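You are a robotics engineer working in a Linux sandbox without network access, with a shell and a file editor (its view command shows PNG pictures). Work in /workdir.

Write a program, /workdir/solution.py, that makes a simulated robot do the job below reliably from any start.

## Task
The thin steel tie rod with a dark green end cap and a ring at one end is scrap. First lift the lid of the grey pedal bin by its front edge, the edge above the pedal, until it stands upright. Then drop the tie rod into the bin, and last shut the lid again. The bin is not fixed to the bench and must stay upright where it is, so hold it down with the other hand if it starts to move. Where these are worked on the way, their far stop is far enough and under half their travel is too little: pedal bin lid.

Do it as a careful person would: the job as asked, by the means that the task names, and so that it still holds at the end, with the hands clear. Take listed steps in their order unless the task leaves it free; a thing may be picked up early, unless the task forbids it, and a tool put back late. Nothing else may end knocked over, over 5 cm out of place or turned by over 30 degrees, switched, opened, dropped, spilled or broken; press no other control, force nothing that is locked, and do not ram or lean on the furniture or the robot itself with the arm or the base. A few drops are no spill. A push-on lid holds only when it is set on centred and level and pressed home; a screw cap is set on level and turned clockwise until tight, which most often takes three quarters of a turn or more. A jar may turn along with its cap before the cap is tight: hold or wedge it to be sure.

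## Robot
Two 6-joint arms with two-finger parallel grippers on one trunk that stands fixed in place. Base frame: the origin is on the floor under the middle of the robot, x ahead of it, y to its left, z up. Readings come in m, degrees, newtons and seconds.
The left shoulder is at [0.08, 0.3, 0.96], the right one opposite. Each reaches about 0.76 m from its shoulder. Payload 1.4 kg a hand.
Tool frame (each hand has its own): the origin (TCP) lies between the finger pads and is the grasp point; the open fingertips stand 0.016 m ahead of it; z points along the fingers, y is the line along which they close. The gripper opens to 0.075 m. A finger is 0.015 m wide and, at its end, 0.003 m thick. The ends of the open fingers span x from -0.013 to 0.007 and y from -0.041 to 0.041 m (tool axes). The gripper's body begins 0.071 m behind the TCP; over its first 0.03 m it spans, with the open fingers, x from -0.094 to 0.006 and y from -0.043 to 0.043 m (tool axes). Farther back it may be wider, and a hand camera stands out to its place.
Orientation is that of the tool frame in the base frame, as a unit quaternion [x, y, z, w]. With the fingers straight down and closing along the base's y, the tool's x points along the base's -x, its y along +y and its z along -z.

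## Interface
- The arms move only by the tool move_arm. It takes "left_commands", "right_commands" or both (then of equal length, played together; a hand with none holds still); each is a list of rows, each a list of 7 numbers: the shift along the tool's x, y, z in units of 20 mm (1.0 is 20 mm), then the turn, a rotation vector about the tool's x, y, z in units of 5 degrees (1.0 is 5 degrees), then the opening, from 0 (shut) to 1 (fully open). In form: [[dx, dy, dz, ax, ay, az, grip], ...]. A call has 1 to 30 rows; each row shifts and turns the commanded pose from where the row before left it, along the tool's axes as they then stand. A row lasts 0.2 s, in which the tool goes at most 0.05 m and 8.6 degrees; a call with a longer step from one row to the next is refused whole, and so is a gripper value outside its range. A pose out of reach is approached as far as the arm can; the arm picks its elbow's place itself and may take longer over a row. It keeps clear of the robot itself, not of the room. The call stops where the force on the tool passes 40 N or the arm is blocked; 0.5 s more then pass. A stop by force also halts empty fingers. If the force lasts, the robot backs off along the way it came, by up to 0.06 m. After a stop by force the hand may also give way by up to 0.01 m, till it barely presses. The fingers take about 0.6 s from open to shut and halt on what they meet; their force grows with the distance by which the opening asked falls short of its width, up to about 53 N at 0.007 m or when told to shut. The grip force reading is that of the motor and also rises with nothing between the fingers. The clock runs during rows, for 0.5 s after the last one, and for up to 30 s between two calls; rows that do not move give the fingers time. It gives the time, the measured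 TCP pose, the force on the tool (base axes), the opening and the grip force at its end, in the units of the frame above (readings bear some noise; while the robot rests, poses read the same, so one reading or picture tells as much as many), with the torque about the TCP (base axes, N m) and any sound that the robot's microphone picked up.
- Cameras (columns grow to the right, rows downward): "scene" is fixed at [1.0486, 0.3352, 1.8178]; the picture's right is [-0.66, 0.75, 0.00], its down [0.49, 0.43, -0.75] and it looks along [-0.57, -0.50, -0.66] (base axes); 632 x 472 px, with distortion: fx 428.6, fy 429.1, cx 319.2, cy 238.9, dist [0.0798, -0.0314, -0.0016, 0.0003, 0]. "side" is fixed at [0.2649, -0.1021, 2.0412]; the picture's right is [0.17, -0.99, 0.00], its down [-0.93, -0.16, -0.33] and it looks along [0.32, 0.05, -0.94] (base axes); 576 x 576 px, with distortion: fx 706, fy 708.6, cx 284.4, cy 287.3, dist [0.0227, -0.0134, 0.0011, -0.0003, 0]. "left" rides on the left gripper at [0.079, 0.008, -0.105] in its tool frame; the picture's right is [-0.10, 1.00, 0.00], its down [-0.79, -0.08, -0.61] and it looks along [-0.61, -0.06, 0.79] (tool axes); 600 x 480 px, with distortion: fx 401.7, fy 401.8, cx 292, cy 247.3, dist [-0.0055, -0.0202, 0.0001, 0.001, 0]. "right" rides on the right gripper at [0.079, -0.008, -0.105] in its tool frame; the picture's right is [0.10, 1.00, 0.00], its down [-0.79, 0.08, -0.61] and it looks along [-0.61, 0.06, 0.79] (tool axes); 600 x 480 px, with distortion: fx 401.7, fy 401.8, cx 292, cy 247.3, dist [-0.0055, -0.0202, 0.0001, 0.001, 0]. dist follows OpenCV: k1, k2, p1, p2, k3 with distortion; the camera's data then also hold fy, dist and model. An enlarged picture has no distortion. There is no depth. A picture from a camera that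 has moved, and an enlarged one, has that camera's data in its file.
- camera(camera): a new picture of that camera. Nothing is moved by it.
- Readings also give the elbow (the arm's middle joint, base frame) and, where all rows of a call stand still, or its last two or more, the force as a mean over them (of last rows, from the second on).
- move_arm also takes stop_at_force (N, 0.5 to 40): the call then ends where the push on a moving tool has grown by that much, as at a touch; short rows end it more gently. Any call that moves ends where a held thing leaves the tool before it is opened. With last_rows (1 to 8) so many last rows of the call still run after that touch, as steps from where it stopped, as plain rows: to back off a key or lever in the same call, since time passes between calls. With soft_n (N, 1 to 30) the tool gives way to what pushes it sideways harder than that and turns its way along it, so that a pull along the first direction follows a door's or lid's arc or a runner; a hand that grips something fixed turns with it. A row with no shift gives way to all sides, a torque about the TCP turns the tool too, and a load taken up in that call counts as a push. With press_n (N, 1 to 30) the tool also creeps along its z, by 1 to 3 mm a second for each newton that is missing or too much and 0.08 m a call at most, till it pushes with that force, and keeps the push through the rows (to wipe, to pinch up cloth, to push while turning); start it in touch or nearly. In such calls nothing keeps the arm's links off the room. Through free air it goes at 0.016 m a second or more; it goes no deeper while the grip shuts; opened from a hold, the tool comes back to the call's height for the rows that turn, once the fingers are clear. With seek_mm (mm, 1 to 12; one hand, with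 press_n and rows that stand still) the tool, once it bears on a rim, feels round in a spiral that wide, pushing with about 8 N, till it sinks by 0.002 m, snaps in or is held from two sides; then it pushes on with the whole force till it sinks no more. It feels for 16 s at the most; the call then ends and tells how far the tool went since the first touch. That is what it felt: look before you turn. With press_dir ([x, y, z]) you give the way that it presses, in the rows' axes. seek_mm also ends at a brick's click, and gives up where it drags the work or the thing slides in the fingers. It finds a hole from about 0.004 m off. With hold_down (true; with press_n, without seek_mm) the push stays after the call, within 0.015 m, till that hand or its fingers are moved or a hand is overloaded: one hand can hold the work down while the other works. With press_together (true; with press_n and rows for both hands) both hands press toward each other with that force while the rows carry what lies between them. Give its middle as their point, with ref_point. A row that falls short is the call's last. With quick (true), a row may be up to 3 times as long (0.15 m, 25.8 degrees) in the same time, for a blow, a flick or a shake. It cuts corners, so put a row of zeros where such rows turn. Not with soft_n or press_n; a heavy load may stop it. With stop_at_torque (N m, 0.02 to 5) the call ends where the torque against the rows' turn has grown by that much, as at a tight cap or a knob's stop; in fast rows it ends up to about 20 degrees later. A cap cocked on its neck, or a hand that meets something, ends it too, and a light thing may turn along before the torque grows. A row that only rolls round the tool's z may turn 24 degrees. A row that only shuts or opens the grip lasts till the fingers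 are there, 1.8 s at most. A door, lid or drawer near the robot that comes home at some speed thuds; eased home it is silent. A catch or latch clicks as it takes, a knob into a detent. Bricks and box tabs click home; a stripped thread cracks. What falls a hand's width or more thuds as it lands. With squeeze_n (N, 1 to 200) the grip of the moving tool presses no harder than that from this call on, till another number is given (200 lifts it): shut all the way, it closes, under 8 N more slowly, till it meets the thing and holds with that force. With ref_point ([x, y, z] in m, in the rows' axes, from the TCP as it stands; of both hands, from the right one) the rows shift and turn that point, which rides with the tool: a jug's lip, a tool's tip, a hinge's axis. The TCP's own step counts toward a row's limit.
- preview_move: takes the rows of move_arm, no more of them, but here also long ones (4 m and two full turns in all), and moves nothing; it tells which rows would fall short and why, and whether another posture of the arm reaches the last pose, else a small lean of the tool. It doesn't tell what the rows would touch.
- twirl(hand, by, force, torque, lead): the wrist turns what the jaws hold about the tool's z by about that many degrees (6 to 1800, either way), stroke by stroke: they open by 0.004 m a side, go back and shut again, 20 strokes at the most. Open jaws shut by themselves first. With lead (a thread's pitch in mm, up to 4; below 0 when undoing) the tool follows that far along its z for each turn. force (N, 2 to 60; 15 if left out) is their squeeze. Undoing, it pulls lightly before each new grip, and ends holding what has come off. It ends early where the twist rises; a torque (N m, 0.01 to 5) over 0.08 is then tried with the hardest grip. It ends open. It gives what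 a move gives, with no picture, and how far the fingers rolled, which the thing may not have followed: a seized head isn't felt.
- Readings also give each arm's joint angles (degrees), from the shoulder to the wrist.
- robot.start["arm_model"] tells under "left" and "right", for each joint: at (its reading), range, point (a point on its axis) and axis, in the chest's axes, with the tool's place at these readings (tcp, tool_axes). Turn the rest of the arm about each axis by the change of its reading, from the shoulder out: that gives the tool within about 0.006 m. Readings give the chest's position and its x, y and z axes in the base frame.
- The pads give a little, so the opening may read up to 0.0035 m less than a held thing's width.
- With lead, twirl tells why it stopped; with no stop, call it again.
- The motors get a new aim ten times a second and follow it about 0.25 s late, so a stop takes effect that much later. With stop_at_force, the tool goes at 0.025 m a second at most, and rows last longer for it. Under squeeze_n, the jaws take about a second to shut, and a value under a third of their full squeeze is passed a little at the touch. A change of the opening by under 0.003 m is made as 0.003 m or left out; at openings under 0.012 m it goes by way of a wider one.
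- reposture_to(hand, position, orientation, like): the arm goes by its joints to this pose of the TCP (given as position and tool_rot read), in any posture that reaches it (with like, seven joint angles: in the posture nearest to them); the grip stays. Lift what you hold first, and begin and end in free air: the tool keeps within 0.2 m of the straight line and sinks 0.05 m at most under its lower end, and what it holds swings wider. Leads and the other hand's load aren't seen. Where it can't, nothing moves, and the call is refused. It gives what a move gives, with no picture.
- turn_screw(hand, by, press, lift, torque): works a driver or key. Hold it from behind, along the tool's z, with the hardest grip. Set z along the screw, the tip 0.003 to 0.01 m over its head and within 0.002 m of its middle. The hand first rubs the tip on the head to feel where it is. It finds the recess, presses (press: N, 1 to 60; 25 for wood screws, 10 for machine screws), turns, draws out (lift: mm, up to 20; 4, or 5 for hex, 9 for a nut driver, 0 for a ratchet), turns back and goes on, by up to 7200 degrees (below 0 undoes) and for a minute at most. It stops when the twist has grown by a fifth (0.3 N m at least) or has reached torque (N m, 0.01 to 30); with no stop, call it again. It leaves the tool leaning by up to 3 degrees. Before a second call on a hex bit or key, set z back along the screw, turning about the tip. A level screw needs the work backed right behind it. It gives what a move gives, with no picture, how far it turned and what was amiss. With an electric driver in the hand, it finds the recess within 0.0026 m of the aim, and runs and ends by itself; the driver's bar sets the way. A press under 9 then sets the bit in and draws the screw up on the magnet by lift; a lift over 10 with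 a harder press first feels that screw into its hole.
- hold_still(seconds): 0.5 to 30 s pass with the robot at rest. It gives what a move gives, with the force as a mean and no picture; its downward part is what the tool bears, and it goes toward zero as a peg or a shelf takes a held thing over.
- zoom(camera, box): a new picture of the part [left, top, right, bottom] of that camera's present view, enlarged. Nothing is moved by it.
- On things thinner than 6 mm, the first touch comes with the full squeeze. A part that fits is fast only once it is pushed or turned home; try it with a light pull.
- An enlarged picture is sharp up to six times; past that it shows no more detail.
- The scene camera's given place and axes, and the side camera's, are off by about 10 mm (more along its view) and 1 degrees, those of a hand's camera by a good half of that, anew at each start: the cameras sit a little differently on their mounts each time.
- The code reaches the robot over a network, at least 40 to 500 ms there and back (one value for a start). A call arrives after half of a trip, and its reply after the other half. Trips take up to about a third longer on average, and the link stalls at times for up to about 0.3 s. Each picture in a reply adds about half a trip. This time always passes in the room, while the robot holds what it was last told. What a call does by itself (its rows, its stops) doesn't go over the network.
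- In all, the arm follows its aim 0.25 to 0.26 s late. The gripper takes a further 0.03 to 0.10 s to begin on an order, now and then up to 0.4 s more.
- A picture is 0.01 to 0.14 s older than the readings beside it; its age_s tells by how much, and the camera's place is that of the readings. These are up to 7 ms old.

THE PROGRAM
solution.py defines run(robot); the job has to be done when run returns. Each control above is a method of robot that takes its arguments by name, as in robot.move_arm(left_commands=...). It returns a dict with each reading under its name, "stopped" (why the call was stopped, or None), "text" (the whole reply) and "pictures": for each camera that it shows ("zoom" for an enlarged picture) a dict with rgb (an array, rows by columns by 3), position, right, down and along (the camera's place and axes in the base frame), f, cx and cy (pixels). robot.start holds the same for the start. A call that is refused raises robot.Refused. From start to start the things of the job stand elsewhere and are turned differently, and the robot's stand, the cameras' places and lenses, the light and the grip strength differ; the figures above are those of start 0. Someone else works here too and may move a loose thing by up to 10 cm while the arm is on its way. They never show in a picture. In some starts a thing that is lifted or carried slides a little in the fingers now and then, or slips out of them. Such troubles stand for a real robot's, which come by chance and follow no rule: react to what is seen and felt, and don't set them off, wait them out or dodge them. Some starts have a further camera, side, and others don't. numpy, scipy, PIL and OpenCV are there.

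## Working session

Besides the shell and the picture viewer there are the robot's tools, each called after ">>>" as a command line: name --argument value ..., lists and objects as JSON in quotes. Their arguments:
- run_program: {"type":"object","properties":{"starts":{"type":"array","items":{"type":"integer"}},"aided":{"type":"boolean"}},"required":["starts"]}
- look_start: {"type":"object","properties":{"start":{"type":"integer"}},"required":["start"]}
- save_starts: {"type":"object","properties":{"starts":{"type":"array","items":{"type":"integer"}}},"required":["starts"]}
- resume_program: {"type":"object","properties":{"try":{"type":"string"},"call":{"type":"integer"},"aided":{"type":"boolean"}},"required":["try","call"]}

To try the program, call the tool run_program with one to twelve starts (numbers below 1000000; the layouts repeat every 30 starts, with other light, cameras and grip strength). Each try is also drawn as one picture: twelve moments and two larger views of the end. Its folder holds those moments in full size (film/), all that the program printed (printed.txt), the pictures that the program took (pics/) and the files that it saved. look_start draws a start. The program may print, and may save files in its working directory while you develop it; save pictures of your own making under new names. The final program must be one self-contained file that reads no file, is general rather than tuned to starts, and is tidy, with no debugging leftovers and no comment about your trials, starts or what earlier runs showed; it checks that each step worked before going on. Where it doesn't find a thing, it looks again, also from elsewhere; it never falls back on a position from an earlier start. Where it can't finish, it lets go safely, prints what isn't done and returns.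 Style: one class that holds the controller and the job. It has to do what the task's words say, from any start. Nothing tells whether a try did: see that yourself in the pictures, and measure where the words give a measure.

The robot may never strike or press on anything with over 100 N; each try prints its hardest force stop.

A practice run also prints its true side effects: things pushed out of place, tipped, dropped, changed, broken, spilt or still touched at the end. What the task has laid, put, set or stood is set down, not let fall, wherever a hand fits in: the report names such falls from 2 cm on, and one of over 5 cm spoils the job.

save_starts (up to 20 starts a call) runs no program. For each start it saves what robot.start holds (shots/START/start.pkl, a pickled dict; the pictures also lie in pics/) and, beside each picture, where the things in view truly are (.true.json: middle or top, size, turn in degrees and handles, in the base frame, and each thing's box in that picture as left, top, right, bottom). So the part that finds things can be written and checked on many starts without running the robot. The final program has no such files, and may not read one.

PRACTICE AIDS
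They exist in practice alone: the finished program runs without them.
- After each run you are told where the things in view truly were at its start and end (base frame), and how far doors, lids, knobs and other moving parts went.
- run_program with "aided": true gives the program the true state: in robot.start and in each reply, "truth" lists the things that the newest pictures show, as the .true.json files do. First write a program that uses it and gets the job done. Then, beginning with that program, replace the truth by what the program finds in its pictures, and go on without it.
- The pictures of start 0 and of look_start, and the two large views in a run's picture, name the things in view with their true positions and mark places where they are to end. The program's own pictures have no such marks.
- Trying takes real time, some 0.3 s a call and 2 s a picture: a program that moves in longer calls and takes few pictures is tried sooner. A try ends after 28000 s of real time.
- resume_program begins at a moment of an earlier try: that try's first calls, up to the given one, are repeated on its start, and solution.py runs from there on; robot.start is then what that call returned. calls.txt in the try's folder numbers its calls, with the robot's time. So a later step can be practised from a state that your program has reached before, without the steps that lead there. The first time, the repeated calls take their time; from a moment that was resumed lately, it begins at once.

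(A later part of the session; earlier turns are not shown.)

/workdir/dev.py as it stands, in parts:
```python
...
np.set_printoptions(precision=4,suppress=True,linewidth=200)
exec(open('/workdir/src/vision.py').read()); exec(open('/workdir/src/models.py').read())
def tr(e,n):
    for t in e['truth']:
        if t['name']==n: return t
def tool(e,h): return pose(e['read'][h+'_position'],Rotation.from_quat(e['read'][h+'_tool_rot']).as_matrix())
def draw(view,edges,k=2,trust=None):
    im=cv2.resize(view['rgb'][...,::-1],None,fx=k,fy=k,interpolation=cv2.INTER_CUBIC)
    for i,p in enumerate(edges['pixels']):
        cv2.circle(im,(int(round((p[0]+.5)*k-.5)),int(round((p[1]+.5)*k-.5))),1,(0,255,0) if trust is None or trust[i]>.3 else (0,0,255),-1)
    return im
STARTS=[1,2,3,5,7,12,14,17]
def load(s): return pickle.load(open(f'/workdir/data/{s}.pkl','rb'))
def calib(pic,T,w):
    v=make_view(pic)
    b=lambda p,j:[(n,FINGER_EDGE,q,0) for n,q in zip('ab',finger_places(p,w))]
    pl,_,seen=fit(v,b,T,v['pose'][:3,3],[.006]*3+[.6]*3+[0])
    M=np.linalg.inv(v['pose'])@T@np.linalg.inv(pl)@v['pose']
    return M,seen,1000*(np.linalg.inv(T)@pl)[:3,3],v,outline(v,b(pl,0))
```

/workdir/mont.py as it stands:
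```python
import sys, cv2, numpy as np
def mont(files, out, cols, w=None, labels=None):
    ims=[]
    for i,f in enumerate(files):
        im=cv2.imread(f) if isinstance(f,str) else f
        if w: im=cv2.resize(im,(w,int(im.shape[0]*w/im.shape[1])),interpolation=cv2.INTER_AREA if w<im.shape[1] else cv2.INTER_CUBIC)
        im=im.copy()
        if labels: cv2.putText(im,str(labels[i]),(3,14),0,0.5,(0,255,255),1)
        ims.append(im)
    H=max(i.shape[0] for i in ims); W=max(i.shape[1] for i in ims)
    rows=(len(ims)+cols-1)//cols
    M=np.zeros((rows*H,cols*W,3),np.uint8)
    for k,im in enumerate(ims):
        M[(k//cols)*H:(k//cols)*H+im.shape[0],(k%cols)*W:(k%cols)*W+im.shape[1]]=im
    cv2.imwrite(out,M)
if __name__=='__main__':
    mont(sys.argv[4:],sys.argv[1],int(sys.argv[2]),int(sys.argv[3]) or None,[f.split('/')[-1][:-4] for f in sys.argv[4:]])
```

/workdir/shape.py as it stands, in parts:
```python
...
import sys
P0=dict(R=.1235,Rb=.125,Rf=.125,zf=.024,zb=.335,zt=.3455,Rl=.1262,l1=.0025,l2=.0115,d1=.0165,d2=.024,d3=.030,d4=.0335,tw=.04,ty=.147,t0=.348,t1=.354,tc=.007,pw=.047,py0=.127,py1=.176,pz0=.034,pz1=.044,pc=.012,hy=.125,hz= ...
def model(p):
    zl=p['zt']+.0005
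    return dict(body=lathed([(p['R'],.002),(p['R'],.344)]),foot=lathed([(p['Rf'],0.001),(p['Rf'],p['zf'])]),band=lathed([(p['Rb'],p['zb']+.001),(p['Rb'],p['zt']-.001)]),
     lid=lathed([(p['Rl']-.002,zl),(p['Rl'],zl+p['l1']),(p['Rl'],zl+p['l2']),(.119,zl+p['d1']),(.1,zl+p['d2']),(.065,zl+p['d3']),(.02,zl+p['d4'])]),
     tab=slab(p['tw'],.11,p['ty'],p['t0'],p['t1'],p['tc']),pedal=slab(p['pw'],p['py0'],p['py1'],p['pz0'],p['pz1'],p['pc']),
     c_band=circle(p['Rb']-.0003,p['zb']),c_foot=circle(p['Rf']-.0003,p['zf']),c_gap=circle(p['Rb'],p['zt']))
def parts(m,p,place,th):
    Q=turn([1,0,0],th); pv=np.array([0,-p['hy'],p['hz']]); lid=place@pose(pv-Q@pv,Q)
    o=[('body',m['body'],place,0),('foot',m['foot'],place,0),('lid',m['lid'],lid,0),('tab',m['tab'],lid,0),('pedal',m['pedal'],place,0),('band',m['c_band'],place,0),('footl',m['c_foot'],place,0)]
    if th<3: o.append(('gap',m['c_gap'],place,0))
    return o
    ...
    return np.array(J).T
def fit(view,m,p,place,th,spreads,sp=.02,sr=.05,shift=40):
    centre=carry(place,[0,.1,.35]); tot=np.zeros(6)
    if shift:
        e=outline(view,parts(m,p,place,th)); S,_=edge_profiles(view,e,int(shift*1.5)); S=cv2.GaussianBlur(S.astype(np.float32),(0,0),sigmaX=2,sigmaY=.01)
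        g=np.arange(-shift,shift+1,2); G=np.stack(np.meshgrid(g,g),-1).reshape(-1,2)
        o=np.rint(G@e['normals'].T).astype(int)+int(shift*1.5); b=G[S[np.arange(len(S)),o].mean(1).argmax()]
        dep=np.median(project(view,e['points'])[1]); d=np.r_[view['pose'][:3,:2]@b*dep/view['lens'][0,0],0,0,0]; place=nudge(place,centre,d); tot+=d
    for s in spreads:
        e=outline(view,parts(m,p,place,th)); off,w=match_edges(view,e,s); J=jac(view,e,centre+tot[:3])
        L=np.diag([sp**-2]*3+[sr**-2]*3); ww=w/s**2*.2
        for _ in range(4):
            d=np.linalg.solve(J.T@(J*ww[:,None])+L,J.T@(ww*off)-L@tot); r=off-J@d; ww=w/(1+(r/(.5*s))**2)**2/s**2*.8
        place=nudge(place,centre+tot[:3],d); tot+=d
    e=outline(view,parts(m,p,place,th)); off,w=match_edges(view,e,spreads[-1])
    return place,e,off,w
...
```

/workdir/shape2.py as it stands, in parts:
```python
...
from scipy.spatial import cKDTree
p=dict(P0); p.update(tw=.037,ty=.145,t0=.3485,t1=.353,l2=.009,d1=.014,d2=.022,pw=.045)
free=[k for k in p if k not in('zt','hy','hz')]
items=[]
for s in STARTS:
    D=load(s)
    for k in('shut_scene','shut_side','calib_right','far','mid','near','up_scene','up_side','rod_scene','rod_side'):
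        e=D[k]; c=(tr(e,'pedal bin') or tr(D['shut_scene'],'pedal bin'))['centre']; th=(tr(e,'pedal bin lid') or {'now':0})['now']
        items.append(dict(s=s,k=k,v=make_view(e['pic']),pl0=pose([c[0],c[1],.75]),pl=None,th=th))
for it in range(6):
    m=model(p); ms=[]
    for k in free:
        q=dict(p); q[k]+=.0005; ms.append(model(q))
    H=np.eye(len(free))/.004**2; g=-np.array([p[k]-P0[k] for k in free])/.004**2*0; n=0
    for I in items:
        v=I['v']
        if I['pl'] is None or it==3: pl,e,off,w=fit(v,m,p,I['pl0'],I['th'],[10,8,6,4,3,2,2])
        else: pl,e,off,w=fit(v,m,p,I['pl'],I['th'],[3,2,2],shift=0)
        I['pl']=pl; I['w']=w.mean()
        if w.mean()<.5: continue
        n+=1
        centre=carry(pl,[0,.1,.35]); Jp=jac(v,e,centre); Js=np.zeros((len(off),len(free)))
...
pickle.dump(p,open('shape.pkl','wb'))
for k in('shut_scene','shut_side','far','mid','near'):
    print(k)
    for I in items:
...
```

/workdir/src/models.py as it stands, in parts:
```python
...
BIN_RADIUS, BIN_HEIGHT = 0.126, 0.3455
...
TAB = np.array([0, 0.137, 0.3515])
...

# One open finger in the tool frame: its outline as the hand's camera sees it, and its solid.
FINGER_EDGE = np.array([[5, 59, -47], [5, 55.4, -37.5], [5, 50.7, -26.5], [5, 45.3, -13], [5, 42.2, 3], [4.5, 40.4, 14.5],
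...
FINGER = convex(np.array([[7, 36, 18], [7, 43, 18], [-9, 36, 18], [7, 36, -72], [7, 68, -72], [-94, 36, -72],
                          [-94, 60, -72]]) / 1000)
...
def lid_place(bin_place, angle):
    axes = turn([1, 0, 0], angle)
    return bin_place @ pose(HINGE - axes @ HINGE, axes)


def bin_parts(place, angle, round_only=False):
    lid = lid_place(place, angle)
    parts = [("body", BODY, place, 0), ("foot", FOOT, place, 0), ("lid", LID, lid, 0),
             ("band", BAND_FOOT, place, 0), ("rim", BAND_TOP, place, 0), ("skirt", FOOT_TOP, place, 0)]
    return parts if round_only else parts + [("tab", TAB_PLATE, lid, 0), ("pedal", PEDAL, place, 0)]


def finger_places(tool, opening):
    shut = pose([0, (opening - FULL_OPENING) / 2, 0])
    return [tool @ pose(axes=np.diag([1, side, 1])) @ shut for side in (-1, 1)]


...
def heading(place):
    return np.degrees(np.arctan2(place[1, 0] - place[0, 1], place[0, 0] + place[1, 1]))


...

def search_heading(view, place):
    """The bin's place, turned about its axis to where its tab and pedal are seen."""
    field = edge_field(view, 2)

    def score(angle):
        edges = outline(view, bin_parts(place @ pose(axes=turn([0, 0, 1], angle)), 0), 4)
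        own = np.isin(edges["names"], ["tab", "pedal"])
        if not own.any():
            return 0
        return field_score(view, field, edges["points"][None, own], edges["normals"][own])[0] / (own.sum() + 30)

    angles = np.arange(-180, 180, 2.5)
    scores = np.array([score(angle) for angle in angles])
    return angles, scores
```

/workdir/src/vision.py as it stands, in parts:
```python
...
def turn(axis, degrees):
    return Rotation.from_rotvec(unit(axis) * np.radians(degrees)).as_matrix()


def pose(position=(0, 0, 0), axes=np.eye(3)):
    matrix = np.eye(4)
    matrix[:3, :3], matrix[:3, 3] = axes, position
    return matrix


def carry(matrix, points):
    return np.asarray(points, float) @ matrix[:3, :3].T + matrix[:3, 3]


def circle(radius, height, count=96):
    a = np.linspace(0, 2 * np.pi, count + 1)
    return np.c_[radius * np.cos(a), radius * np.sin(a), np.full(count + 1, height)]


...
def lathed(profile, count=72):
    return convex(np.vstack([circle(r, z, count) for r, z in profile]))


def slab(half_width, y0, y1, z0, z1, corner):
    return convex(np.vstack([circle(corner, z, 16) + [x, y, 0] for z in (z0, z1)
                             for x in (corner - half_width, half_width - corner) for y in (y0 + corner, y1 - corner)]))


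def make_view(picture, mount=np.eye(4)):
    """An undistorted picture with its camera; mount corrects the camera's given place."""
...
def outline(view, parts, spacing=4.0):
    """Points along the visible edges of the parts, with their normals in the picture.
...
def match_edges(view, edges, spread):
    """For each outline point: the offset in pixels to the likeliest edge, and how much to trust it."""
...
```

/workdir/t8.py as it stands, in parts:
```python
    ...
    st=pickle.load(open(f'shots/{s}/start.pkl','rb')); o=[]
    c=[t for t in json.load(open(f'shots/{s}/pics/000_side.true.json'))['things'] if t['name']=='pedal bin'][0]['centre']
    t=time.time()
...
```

View /workdir/pics/a.png

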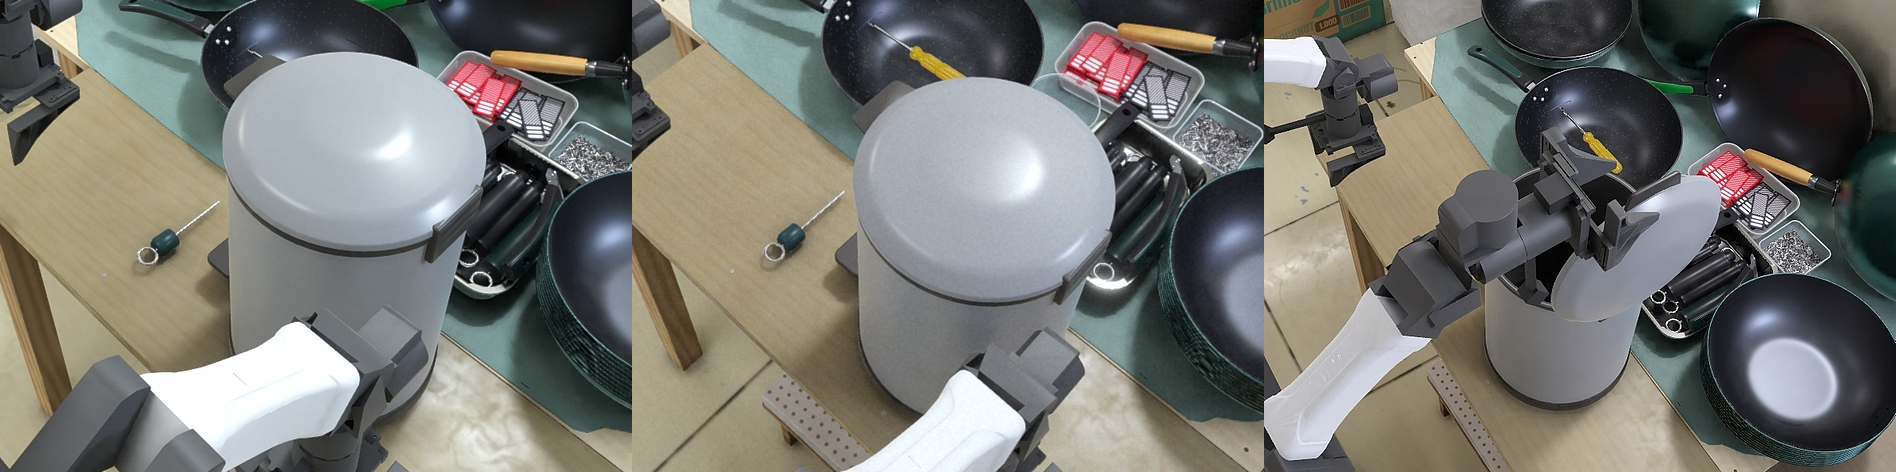

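```bash
cd /workdir; python3 - <<'E'
s=open('shape.py').read()
s=s.replace("hy=.125,hz=.349)","hy=.125,hz=.349,kw=.04,ky=.133,kz0=.325,kz1=.356)")
s=s.replace("     c_band=","     hinge=slab(p['kw'],-p['ky'],-.115,p['kz0'],p['kz1'],.002),c_band=")
s=s.replace("('pedal',m['pedal'],place,0),","('pedal',m['pedal'],place,0),('hinge',m['hinge'],place,0),")
s=s.replace("def fit(view,m,p","def fit0(view,m,p").replace("=fit(v","=fit0(v")
open('shape.py','w').write(s)
s=open('shape2.py').read()
s=s.replace("p=dict(P0); p.update(tw=.037,ty=.145,t0=.3485,t1=.353,l2=.009,d1=.014,d2=.022,pw=.045)","p=dict(P0); p.update(pickle.load(open('shape.pkl','rb'))); p.update(l1=.003,l2=.0095,tc=.008,t0=.349,t1=.354)")
s=s.replace("('zt','hy','hz')","('zt','hy','hz','l1')")
s=s.replace("        items.append(dict(s=s,k=k,v=make_view(e['pic']),","""        v=make_view(e['pic'])
        if k in('calib_right','far','mid','near'):
            v=make_view(e['pic'],M); v['masks']=[(FINGER,q) for q in finger_places(tool(e,'right'),e['read']['right_grip_width'])]
        items.append(dict(s=s,k=k,v=v,""")
s=s.replace("    D=load(s)\n","    D=load(s); M=calib(D['calib_right']['pic'],tool(D['calib_right'],'right'),.075)[0]\n")
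s=s.replace("        if I['pl'] is None or it==3: pl,e,off,w=fit(v,m,p,I['pl0'],I['th'],[10,8,6,4,3,2,2])\n        else: pl,e,off,w=fit(v,m,p,I['pl'],I['th'],[3,2,2],shift=0)",
"        if I['pl'] is None or it==3: I['pl']=fit(v,lambda q,j:parts(m,p,q,I['th']),I['pl0'],carry(I['pl0'],TAB),[.012]*3+[1 if 'scene' in I['k'] or 'side' in I['k'] else 2.5]*3+[0],tries=6)[0]\n        pl,e,off,w=fit0(v,m,p,I['pl'],I['th'],[3,2,2],shift=0)")
s=s.replace("('shut_scene','shut_side','far','mid','near'):\n    print(k)","('far','mid','near'):\n    print(k)")
s+="""
ims=[]
for I in items:
    if (I['s'],I['k']) in((2,'shut_scene'),(2,'mid'),(2,'near'),(12,'near')):
        e=outline(I['v'],parts(m,p,I['pl'],0)); ims.append(draw(I['v'],e,2,match_edges(I['v'],e,1.5)[1])[:760,250:950])
mont(ims,'pics/a.png',4,480)
"""
open('shape2.py','w').write(s)
E
time python3 shape2.py
```

```text
0 80 80 0.7660668518884568
1 80 80 0.7701296697555798
2 80 80 0.7716174645314359
3 80 80 0.7711752642690296
4 80 80 0.7731317298804306
5 80 80 0.7741242367061393
{'R': 0.1226, 'Rb': 0.1234, 'Rf': 0.1228, 'zf': 0.0239, 'zb': 0.3359, 'zt': 0.3455, 'Rl': 0.1258, 'l1': 0.003, 'l2': 0.0088, 'd1': 0.0164, 'd2': 0.0233, 'd3': 0.0332, 'd4': 0.0357, 'tw': 0.0366, 'ty': 0.1455, 't0': 0.3501, 't1': 0.3545, 'tc': 0.0106, 'pw': 0.046, 'py0': 0.1257, 'py1': 0.1754, 'pz0': 0.0403, 'pz1': 0.0439, 'pc': 0.0117, 'hy': 0.125, 'hz': 0.349, 'kw': 0.0394, 'ky': 0.1306, 'kz0': 0.3265, 'kz1': 0.3564}
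far
   1 [ 1.  3. 14.] [ 3.1 -2.4 -2.6] 0.86;   2 [ 5. -0. -4.] [-4.5  0.1 -2.4] 0.87;   3 [ 6. 10. 18.] [ 4.1 -3.1 -0. ] 0.85;   5 [16.  1. -9.] [-1.8  0.5 -2.2] 0.87;   7 [ 6.  6. 19.] [ 3.7 -2.5  2.2] 0.86;   12 [-1.  2. 11.] [ 0.3 -1.8 -2.7] 0.86;   14 [ 3.  6. 15.] [ 3.5 -3.  -1.3] 0.85;   17 [ 3.  4. 14.] [ 2.8 -2.6 -1.9] 0.87;
mid
   1 [ 1. -0.  3.] [ 2.4 -0.8  0. ] 0.78;   2 [ 8. -0.  0.] [-4.5  1.1  0.1] 0.76;   3 [19.  3. 10.] [ 3.9 -3.2 -2.1] 0.81;   5 [ 9.  0. -7.] [-2.3  0.4  3.4] 0.82;   7 [ 8.  2. -5.] [ 0.1 -0.4  4.1] 0.83;   12 [1. 0. 7.] [ 0.5 -0.7 -0. ] 0.77;   14 [3. 1. 5.] [ 3.5 -1.8  1.8] 0.77;   17 [3. 0. 6.] [ 3.1 -1.5  0.6] 0.79;
near
   1 [ 1. -1.  3.] [ 2.5 -0.9 -0.4] 0.78;   2 [7. 2. 3.] [-4.4  1.1  0.9] 0.74;   3 [10. -3.  5.] [ 4.3 -2.   2.8] 0.75;   5 [18.  0. -8.] [-1.4  1.9  0.9] 0.77;   7 [16. -2. -2.] [1.8 0.4 1.9] 0.78;   12 [0. 1. 7.] [ 0.4 -0.7 -0.3] 0.77;   14 [ 4. -2.  5.] [ 3.7 -1.8  1.3] 0.76;   17 [ 1. -1.  5.] [ 3.1 -1.7  1.3] 0.77;
real	1m15.764s
user	2m19.118s
sys	0m2.422s
```

View /workdir/pics/a.png

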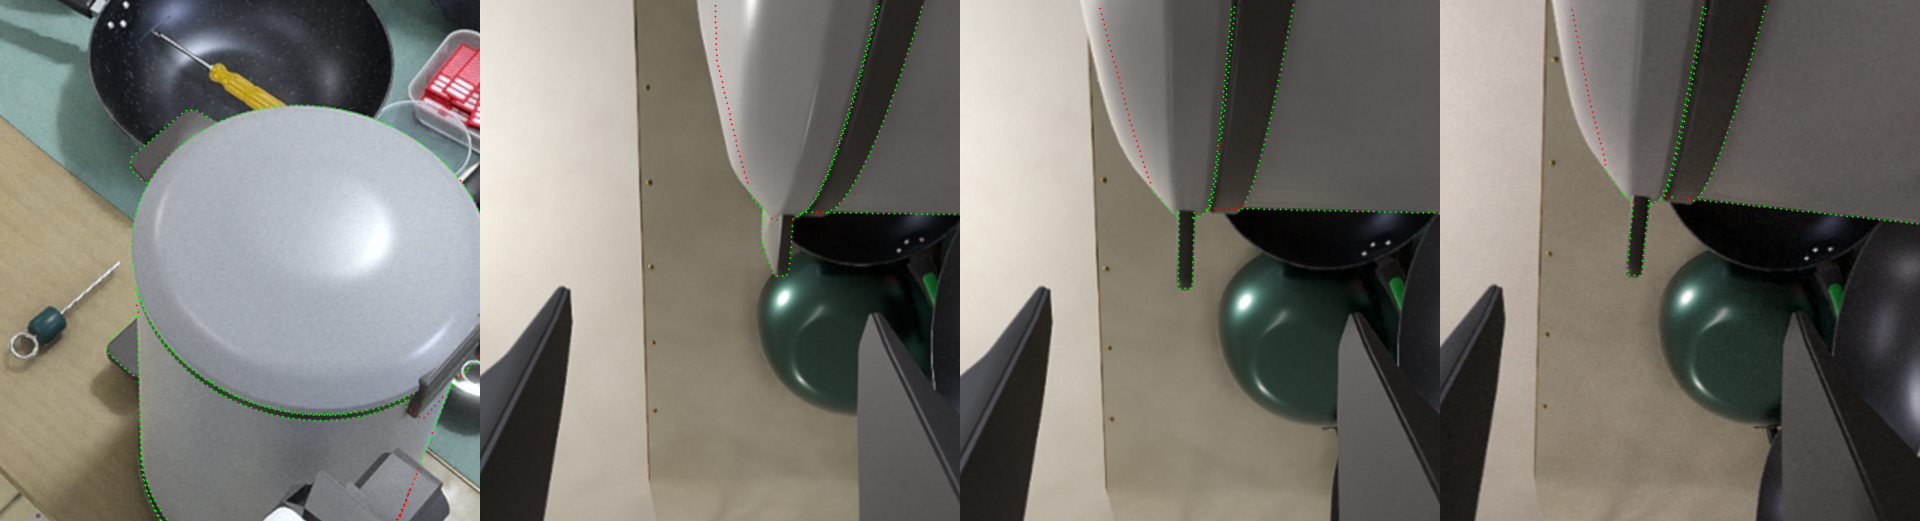

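```bash
cd /workdir; python3 - <<'E'
s=open('shape.py').read()
s=s.replace("(.119,zl+p['d1']),(.1,zl+p['d2']),(.065,zl+p['d3']),(.02,zl+p['d4'])","(.119,zl+p['d1']),(.11,zl+p['d5']),(.098,zl+p['d2']),(.082,zl+p['d6']),(.055,zl+p['d3']),(.02,zl+p['d4'])")
open('shape.py','w').write(s)
s=open('shape2.py').read()
s=s.replace("p.update(l1=.003,l2=.0095,tc=.008,t0=.349,t1=.354)","p.update(d5=.0245,d2=.029,d6=.0315,d3=.034,pz0=.037)").replace("H=np.eye(len(free))/.004**2","H=np.eye(len(free))/.001**2").replace("range(6):\n    m=","range(5):\n    m=").replace(" or it==3","")
open('shape2.py','w').write(s)
E
time python3 shape2.py
```

```text
Traceback (most recent call last):
  File "/workdir/shape2.py", line 18, in <module>
    H=np.eye(len(free))/.001**2; g=-np.array([p[k]-P0[k] for k in free])/.004**2*0; n=0
                                                   ~~^^^
KeyError: 'd5'

real	0m2.756s
user	0m4.054s
sys	0m0.390s
```

View /workdir/pics/a.png

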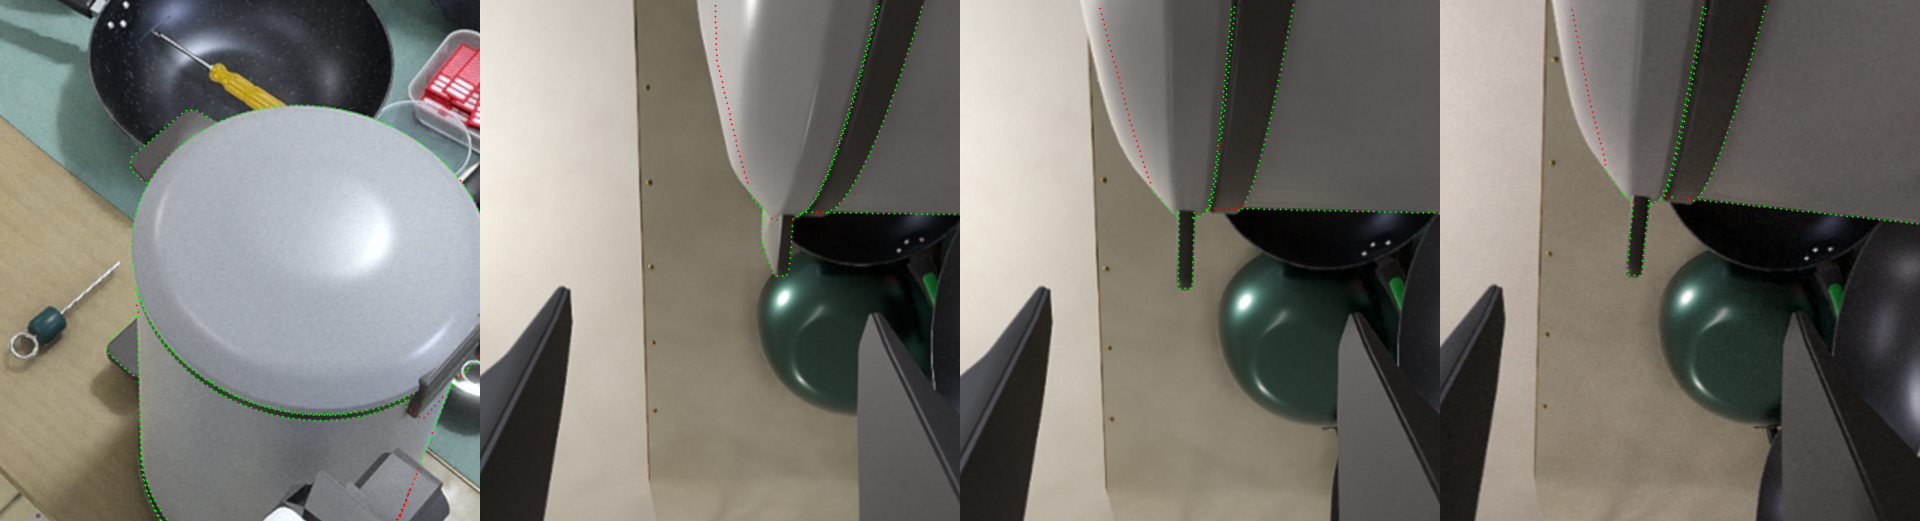

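```bash
cd /workdir; sed -i 's/g=-np.array(\[p\[k\]-P0\[k\] for k in free\])\/.004\*\*2\*0/g=np.zeros(len(free))/' shape2.py; time python3 shape2.py
```

```text
0 80 80 0.7860300044354203
1 80 80 0.7896253421382318
2 80 80 0.7927658867417638
3 80 80 0.7942228469596607
4 80 80 0.7971314521503646
{'R': 0.1225, 'Rb': 0.1232, 'Rf': 0.1227, 'zf': 0.0229, 'zb': 0.3358, 'zt': 0.3455, 'Rl': 0.1256, 'l1': 0.003, 'l2': 0.0092, 'd1': 0.0153, 'd2': 0.0286, 'd3': 0.0374, 'd4': 0.0356, 'tw': 0.0367, 'ty': 0.1454, 't0': 0.35, 't1': 0.3544, 'tc': 0.0108, 'pw': 0.0461, 'py0': 0.1258, 'py1': 0.1754, 'pz0': 0.0372, 'pz1': 0.0427, 'pc': 0.0115, 'hy': 0.125, 'hz': 0.349, 'kw': 0.0387, 'ky': 0.1286, 'kz0': 0.3239, 'kz1': 0.3567, 'd5': 0.0241, 'd6': 0.0326}
far
   1 [-3.  2. 10.] [ 3.2 -1.3  0.4] 0.82;   2 [10. -0. -6.] [-4.4  0.5 -3.6] 0.84;   3 [ 0.  9. 14.] [ 4.  -1.9  3.5] 0.84;   5 [  6.   1. -10.] [-1.8  1.2  2.1] 0.85;   7 [ 9.  5. 16.] [ 3.8 -1.   2. ] 0.84;   12 [-1.  2.  6.] [ 0.5 -0.2 -0.6] 0.78;   14 [-7.  5. 13.] [ 3.3 -2.2  3. ] 0.84;   17 [-1.  4. 10.] [ 2.9 -1.4  0.8] 0.81;
mid
   1 [ 2. -0.  3.] [ 2.3 -0.7 -0.3] 0.87;   2 [ 7. -0.  1.] [-4.5  1.1  0.1] 0.83;   3 [10.  1.  6.] [ 4.3 -1.9  2.6] 0.86;   5 [ 18.  -1. -10.] [-1.6  1.8  0.4] 0.86;   7 [17.  1. -8.] [0.8 1.1 1.4] 0.87;   12 [1. 0. 7.] [ 0.5 -0.8 -0.2] 0.84;   14 [5. 1. 5.] [ 3.5 -1.7  1.3] 0.86;   17 [5. 0. 5.] [ 3.  -1.5  0.4] 0.88;
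near
   1 [ 0. -1.  3.] [ 2.5 -0.8 -0.6] 0.86;   2 [6. 2. 3.] [-4.5  1.5 -0.7] 0.83;   3 [ 8. -3.  5.] [ 4.3 -1.9  2.8] 0.85;   5 [17.  0. -8.] [-1.4  2.1  0.6] 0.86;   7 [15. -2. -2.] [1.7 0.5 1.9] 0.87;   12 [-1.  0.  7.] [ 0.4 -0.6 -0.5] 0.85;   14 [ 2. -2.  5.] [ 3.7 -1.7  1.4] 0.84;   17 [-1. -1.  6.] [ 3.1 -1.5  1.3] 0.86;
real	1m1.441s
user	1m53.880s
sys	0m1.837s
```

```bash
cd /workdir; python3 - <<'E'
s=open('src/models.py').read()
a=s.index('BODY ='); b=s.index('# One open finger')
s=s[:a]+'''BODY = lathed([(0.1225, 0.002), (0.1225, 0.344)])
FOOT = lathed([(0.1228, 0.001), (0.1228, 0.023)])
LID = lathed([(0.1236, 0.346), (0.1256, 0.349), (0.1256, 0.3552), (0.119, 0.3615), (0.11, 0.37), (0.098, 0.3746),
              (0.082, 0.3786), (0.055, 0.3825), (0.02, 0.3835)])
TAB_PLATE = slab(0.0367, 0.11, 0.1454, 0.35, 0.3544, 0.0108)
PEDAL = slab(0.0461, 0.1258, 0.1754, 0.037, 0.043, 0.0115)
HINGE_BLOCK = slab(0.0387, -0.1295, -0.115, 0.324, 0.3567, 0.002)
BAND_FOOT, BAND_TOP, FOOT_TOP = circle(0.1229, 0.3358), circle(0.1232, BIN_HEIGHT), circle(0.1226, 0.023)

'''+s[b:]
s=s.replace('''    return parts if round_only else parts + [("tab", TAB_PLATE, lid, 0), ("pedal", PEDAL, place, 0)]''','''    fittings = [("tab", TAB_PLATE, lid, 0), ("pedal", PEDAL, place, 0), ("hinge", HINGE_BLOCK, place, 0)]
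    return parts if round_only else parts + fittings''')
a=s.index('def search_heading')
s=s[:a]+'''def heading_scores(view, place, angles):
    """For each heading of the bin, how well its tab, pedal and hinge show in the picture."""
    scores = []
    for angle in angles:
        turned = place @ pose(axes=turn([0, 0, 1], angle - heading(place)))
        edges = outline(view, [part for part in bin_parts(turned, 0) if isinstance(part[1], tuple)], 3)
        own = np.isin(edges["names"], ["tab", "pedal", "hinge"])
        edges = {key: value[own] for key, value in edges.items()}
        scores.append((match_edges(view, edges, 2)[1] - 0.3).sum() / (own.sum() + 30) if own.any() else 0)
    return np.array(scores)
'''
open('src/models.py','w').write(s)
E
cat > t9.py <<'E'
from dev import *
import time
A=np.arange(-180,180,2.)
for s in STARTS:
    D=load(s); o=[]; t=time.time()
    for k in('shut_scene','shut_side'):
        e=D[k]; v=make_view(e['pic']); c=tr(e,'pedal bin')['centre']; pl=pose([c[0],c[1],.75])
        pl,_,seen=fit(v,lambda p,j:bin_parts(p,0,True),pl,pl[:3,3]+[0,0,.2],[.015]*3+[1,1,0,0])
        sc=heading_scores(v,pl,A); b=A[sc.argmax()]; other=sc[np.abs((A-b+180)%360-180)>15].max()
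        pl=pl@pose(axes=turn([0,0,1],b-heading(pl)))
        pl,_,seen=fit(v,lambda p,j:bin_parts(p,0),pl,pl[:3,3]+[0,0,.2],[.003]*3+[.5,.5,2,0])
        o.append(f"yaw {b} {sc.max():.2f}/{other:.2f} -> {heading(pl):.1f} all {seen['all']:.2f} tab {seen['tab']:.2f}")
    print(s,*o,round(time.time()-t,1))
    M=calib(D['calib_right']['pic'],tool(D['calib_right'],'right'),.075)[0]; o=[]
    for k in('near','at','grip','half','upgrip','up','upnear'):
        e=D[k]; v=make_view(e['pic'],M); T=tool(e,'right'); v['masks']=[(FINGER,q) for q in finger_places(T,e['read']['right_grip_width'])]
        th=0 if k in('near','at','grip') else tr(D['half_side' if k=='half' else 'up_side'],'pedal bin lid')['now']
        pl0=pose([c[0],c[1],.75]); pl,_,seen=fit(v,lambda p,j:bin_parts(p,th),pl0,carry(lid_place(pl0,th),TAB),[.008]*3+[2.5]*3+[0],tries=6)
        L=lid_place(pl,th); tcp=carry(np.linalg.inv(L),T[:3,3]); cam=carry(np.linalg.inv(L),v['pose'][:3,3])
        err=carry(L,TAB)-carry(lid_place(pl0,th),TAB)
        o.append(f"{k} {np.round(1000*(tcp-TAB)).astype(int).tolist()} e{np.round(1000*err).astype(int).tolist()} c{1000*(np.hypot(*cam[:2])-.126):.0f} {seen['all']:.2f}".replace(', ',','))
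    print('   ',*o)
E
python3 t9.py
```

```text
1 yaw 0.0 0.32/0.08 -> -0.1 all 0.69 tab 0.81 yaw 0.0 0.32/0.05 -> -0.2 all 0.81 tab 0.78 5.3
    near [-74,13,-3] e[0,-1,3] c97 0.84 at [-26,2,-2] e[-1,-1,3] c48 0.77 grip [-24,3,0] e[-2,-1,3] c48 0.78 half [-22,4,1] e[-2,-5,3] c25 0.53 upgrip [-23,3,3] e[0,0,1] c16 0.60 up [-25,1,1] e[1,-2,3] c17 0.61 upnear [-75,3,3] e[2,-3,2] c64 0.74
2 yaw 0.0 0.23/0.11 -> -0.1 all 0.63 tab 0.80 yaw 0.0 0.28/0.10 -> 0.2 all 0.72 tab 0.70 5.5
    near [-77,10,-3] e[4,2,3] c92 0.81 at [-30,2,-7] e[3,1,4] c48 0.70 grip [-28,1,1] e[2,1,4] c46 0.74 half [-21,-16,13] e[-5,17,5] c9 0.26 upgrip [-29,-3,1] e[2,-1,-1] c15 0.62 up [-30,-1,-1] e[3,-2,0] c16 0.64 upnear [-73,5,1] e[1,-2,-3] c57 0.81
3 yaw 0.0 0.22/-0.00 -> -0.4 all 0.77 tab 0.73 yaw 0.0 0.20/0.05 -> -0.4 all 0.74 tab 0.82 5.1
    near [-81,20,-2] e[8,-4,5] c109 0.80 at [-34,8,-7] e[6,-6,6] c61 0.80 grip [-33,9,1] e[7,-5,6] c61 0.80 half [-29,11,1] e[2,-8,5] c31 0.43 upgrip [-31,6,1] e[-2,-4,10] c24 0.62 up [-25,-13,5] e[-1,-5,13] c16 0.52 upnear [-70,-7,8] e[-3,-3,7] c56 0.59
5 yaw 0.0 0.34/0.06 -> -0.5 all 0.70 tab 0.79 yaw 0.0 0.28/0.04 -> 0.0 all 0.75 tab 0.72 4.6
    near [-86,16,6] e[12,0,-8] c105 0.82 at [-42,4,3] e[13,0,-7] c60 0.80 grip [-34,6,0] e[7,-2,-2] c54 0.63 half [-37,2,-1] e[8,-5,-9] c39 0.45 upgrip [-34,4,0] e[6,-4,-17] c27 0.63 up [-32,15,0] e[5,-4,-17] c26 0.54 upnear [-74,15,2] e[6,-3,-18] c69 0.56
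7 yaw 0.0 0.23/0.06 -> 0.9 all 0.75 tab 0.87 yaw 0.0 0.32/0.06 -> -0.3 all 0.80 tab 0.84 5.4
    near [-84,18,2] e[11,-2,-1] c108 0.84 at [-39,7,-1] e[12,-4,-1] c63 0.81 grip [-37,8,1] e[11,-4,-1] c63 0.81 half [-38,6,1] e[10,-7,-3] c41 0.52 upgrip [-39,4,1] e[8,-4,-5] c29 0.66 up [-36,5,3] e[8,-4,-5] c24 0.64 upnear [-81,11,7] e[8,0,-6] c67 0.75
12 yaw 0.0 0.29/0.14 -> 0.3 all 0.77 tab 0.81 yaw 0.0 0.27/0.03 -> -0.7 all 0.75 tab 0.75 5.3
    near [-73,13,-4] e[-1,0,7] c92 0.83 at [-25,2,-8] e[-3,0,7] c46 0.70 grip [-24,3,0] e[-3,0,7] c44 0.71 half [-23,2,1] e[-3,-3,7] c21 0.64 upgrip [-27,1,-1] e[1,-2,6] c12 0.52 up [-34,6,-4] e[9,-4,-4] c29 0.36 upnear [-67,-4,-1] e[-4,-1,6] c54 0.82
14 yaw 0.0 0.28/0.02 -> 0.6 all 0.78 tab 0.83 yaw 0.0 0.31/0.06 -> -0.6 all 0.77 tab 0.82 5.1
    near [-78,16,-2] e[3,-2,5] c100 0.81 at [-30,5,-6] e[2,-3,5] c54 0.76 grip [-28,7,0] e[1,-3,5] c53 0.77 half [-27,6,1] e[-1,-4,6] c30 0.56 upgrip [-24,8,1] e[-7,-2,5] c16 0.55 up [-29,6,1] e[-3,-1,5] c16 0.52 upnear [-74,-7,6] e[1,1,9] c59 0.71
17 yaw 0.0 0.23/0.08 -> 0.2 all 0.79 tab 0.87 yaw 0.0 0.36/0.04 -> -0.3 all 0.75 tab 0.73 3.8
    near [-74,15,-2] e[1,-1,6] c101 0.82 at [-27,4,-5] e[0,-2,5] c54 0.79 grip [-24,5,1] e[-1,-2,5] c52 0.81 half [-22,5,1] e[-3,-5,5] c29 0.54 upgrip [-23,4,2] e[-3,-2,5] c18 0.61 up [-23,-6,2] e[-3,-2,5] c18 0.59 upnear [-72,-7,4] e[0,-1,7] c64 0.77
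```

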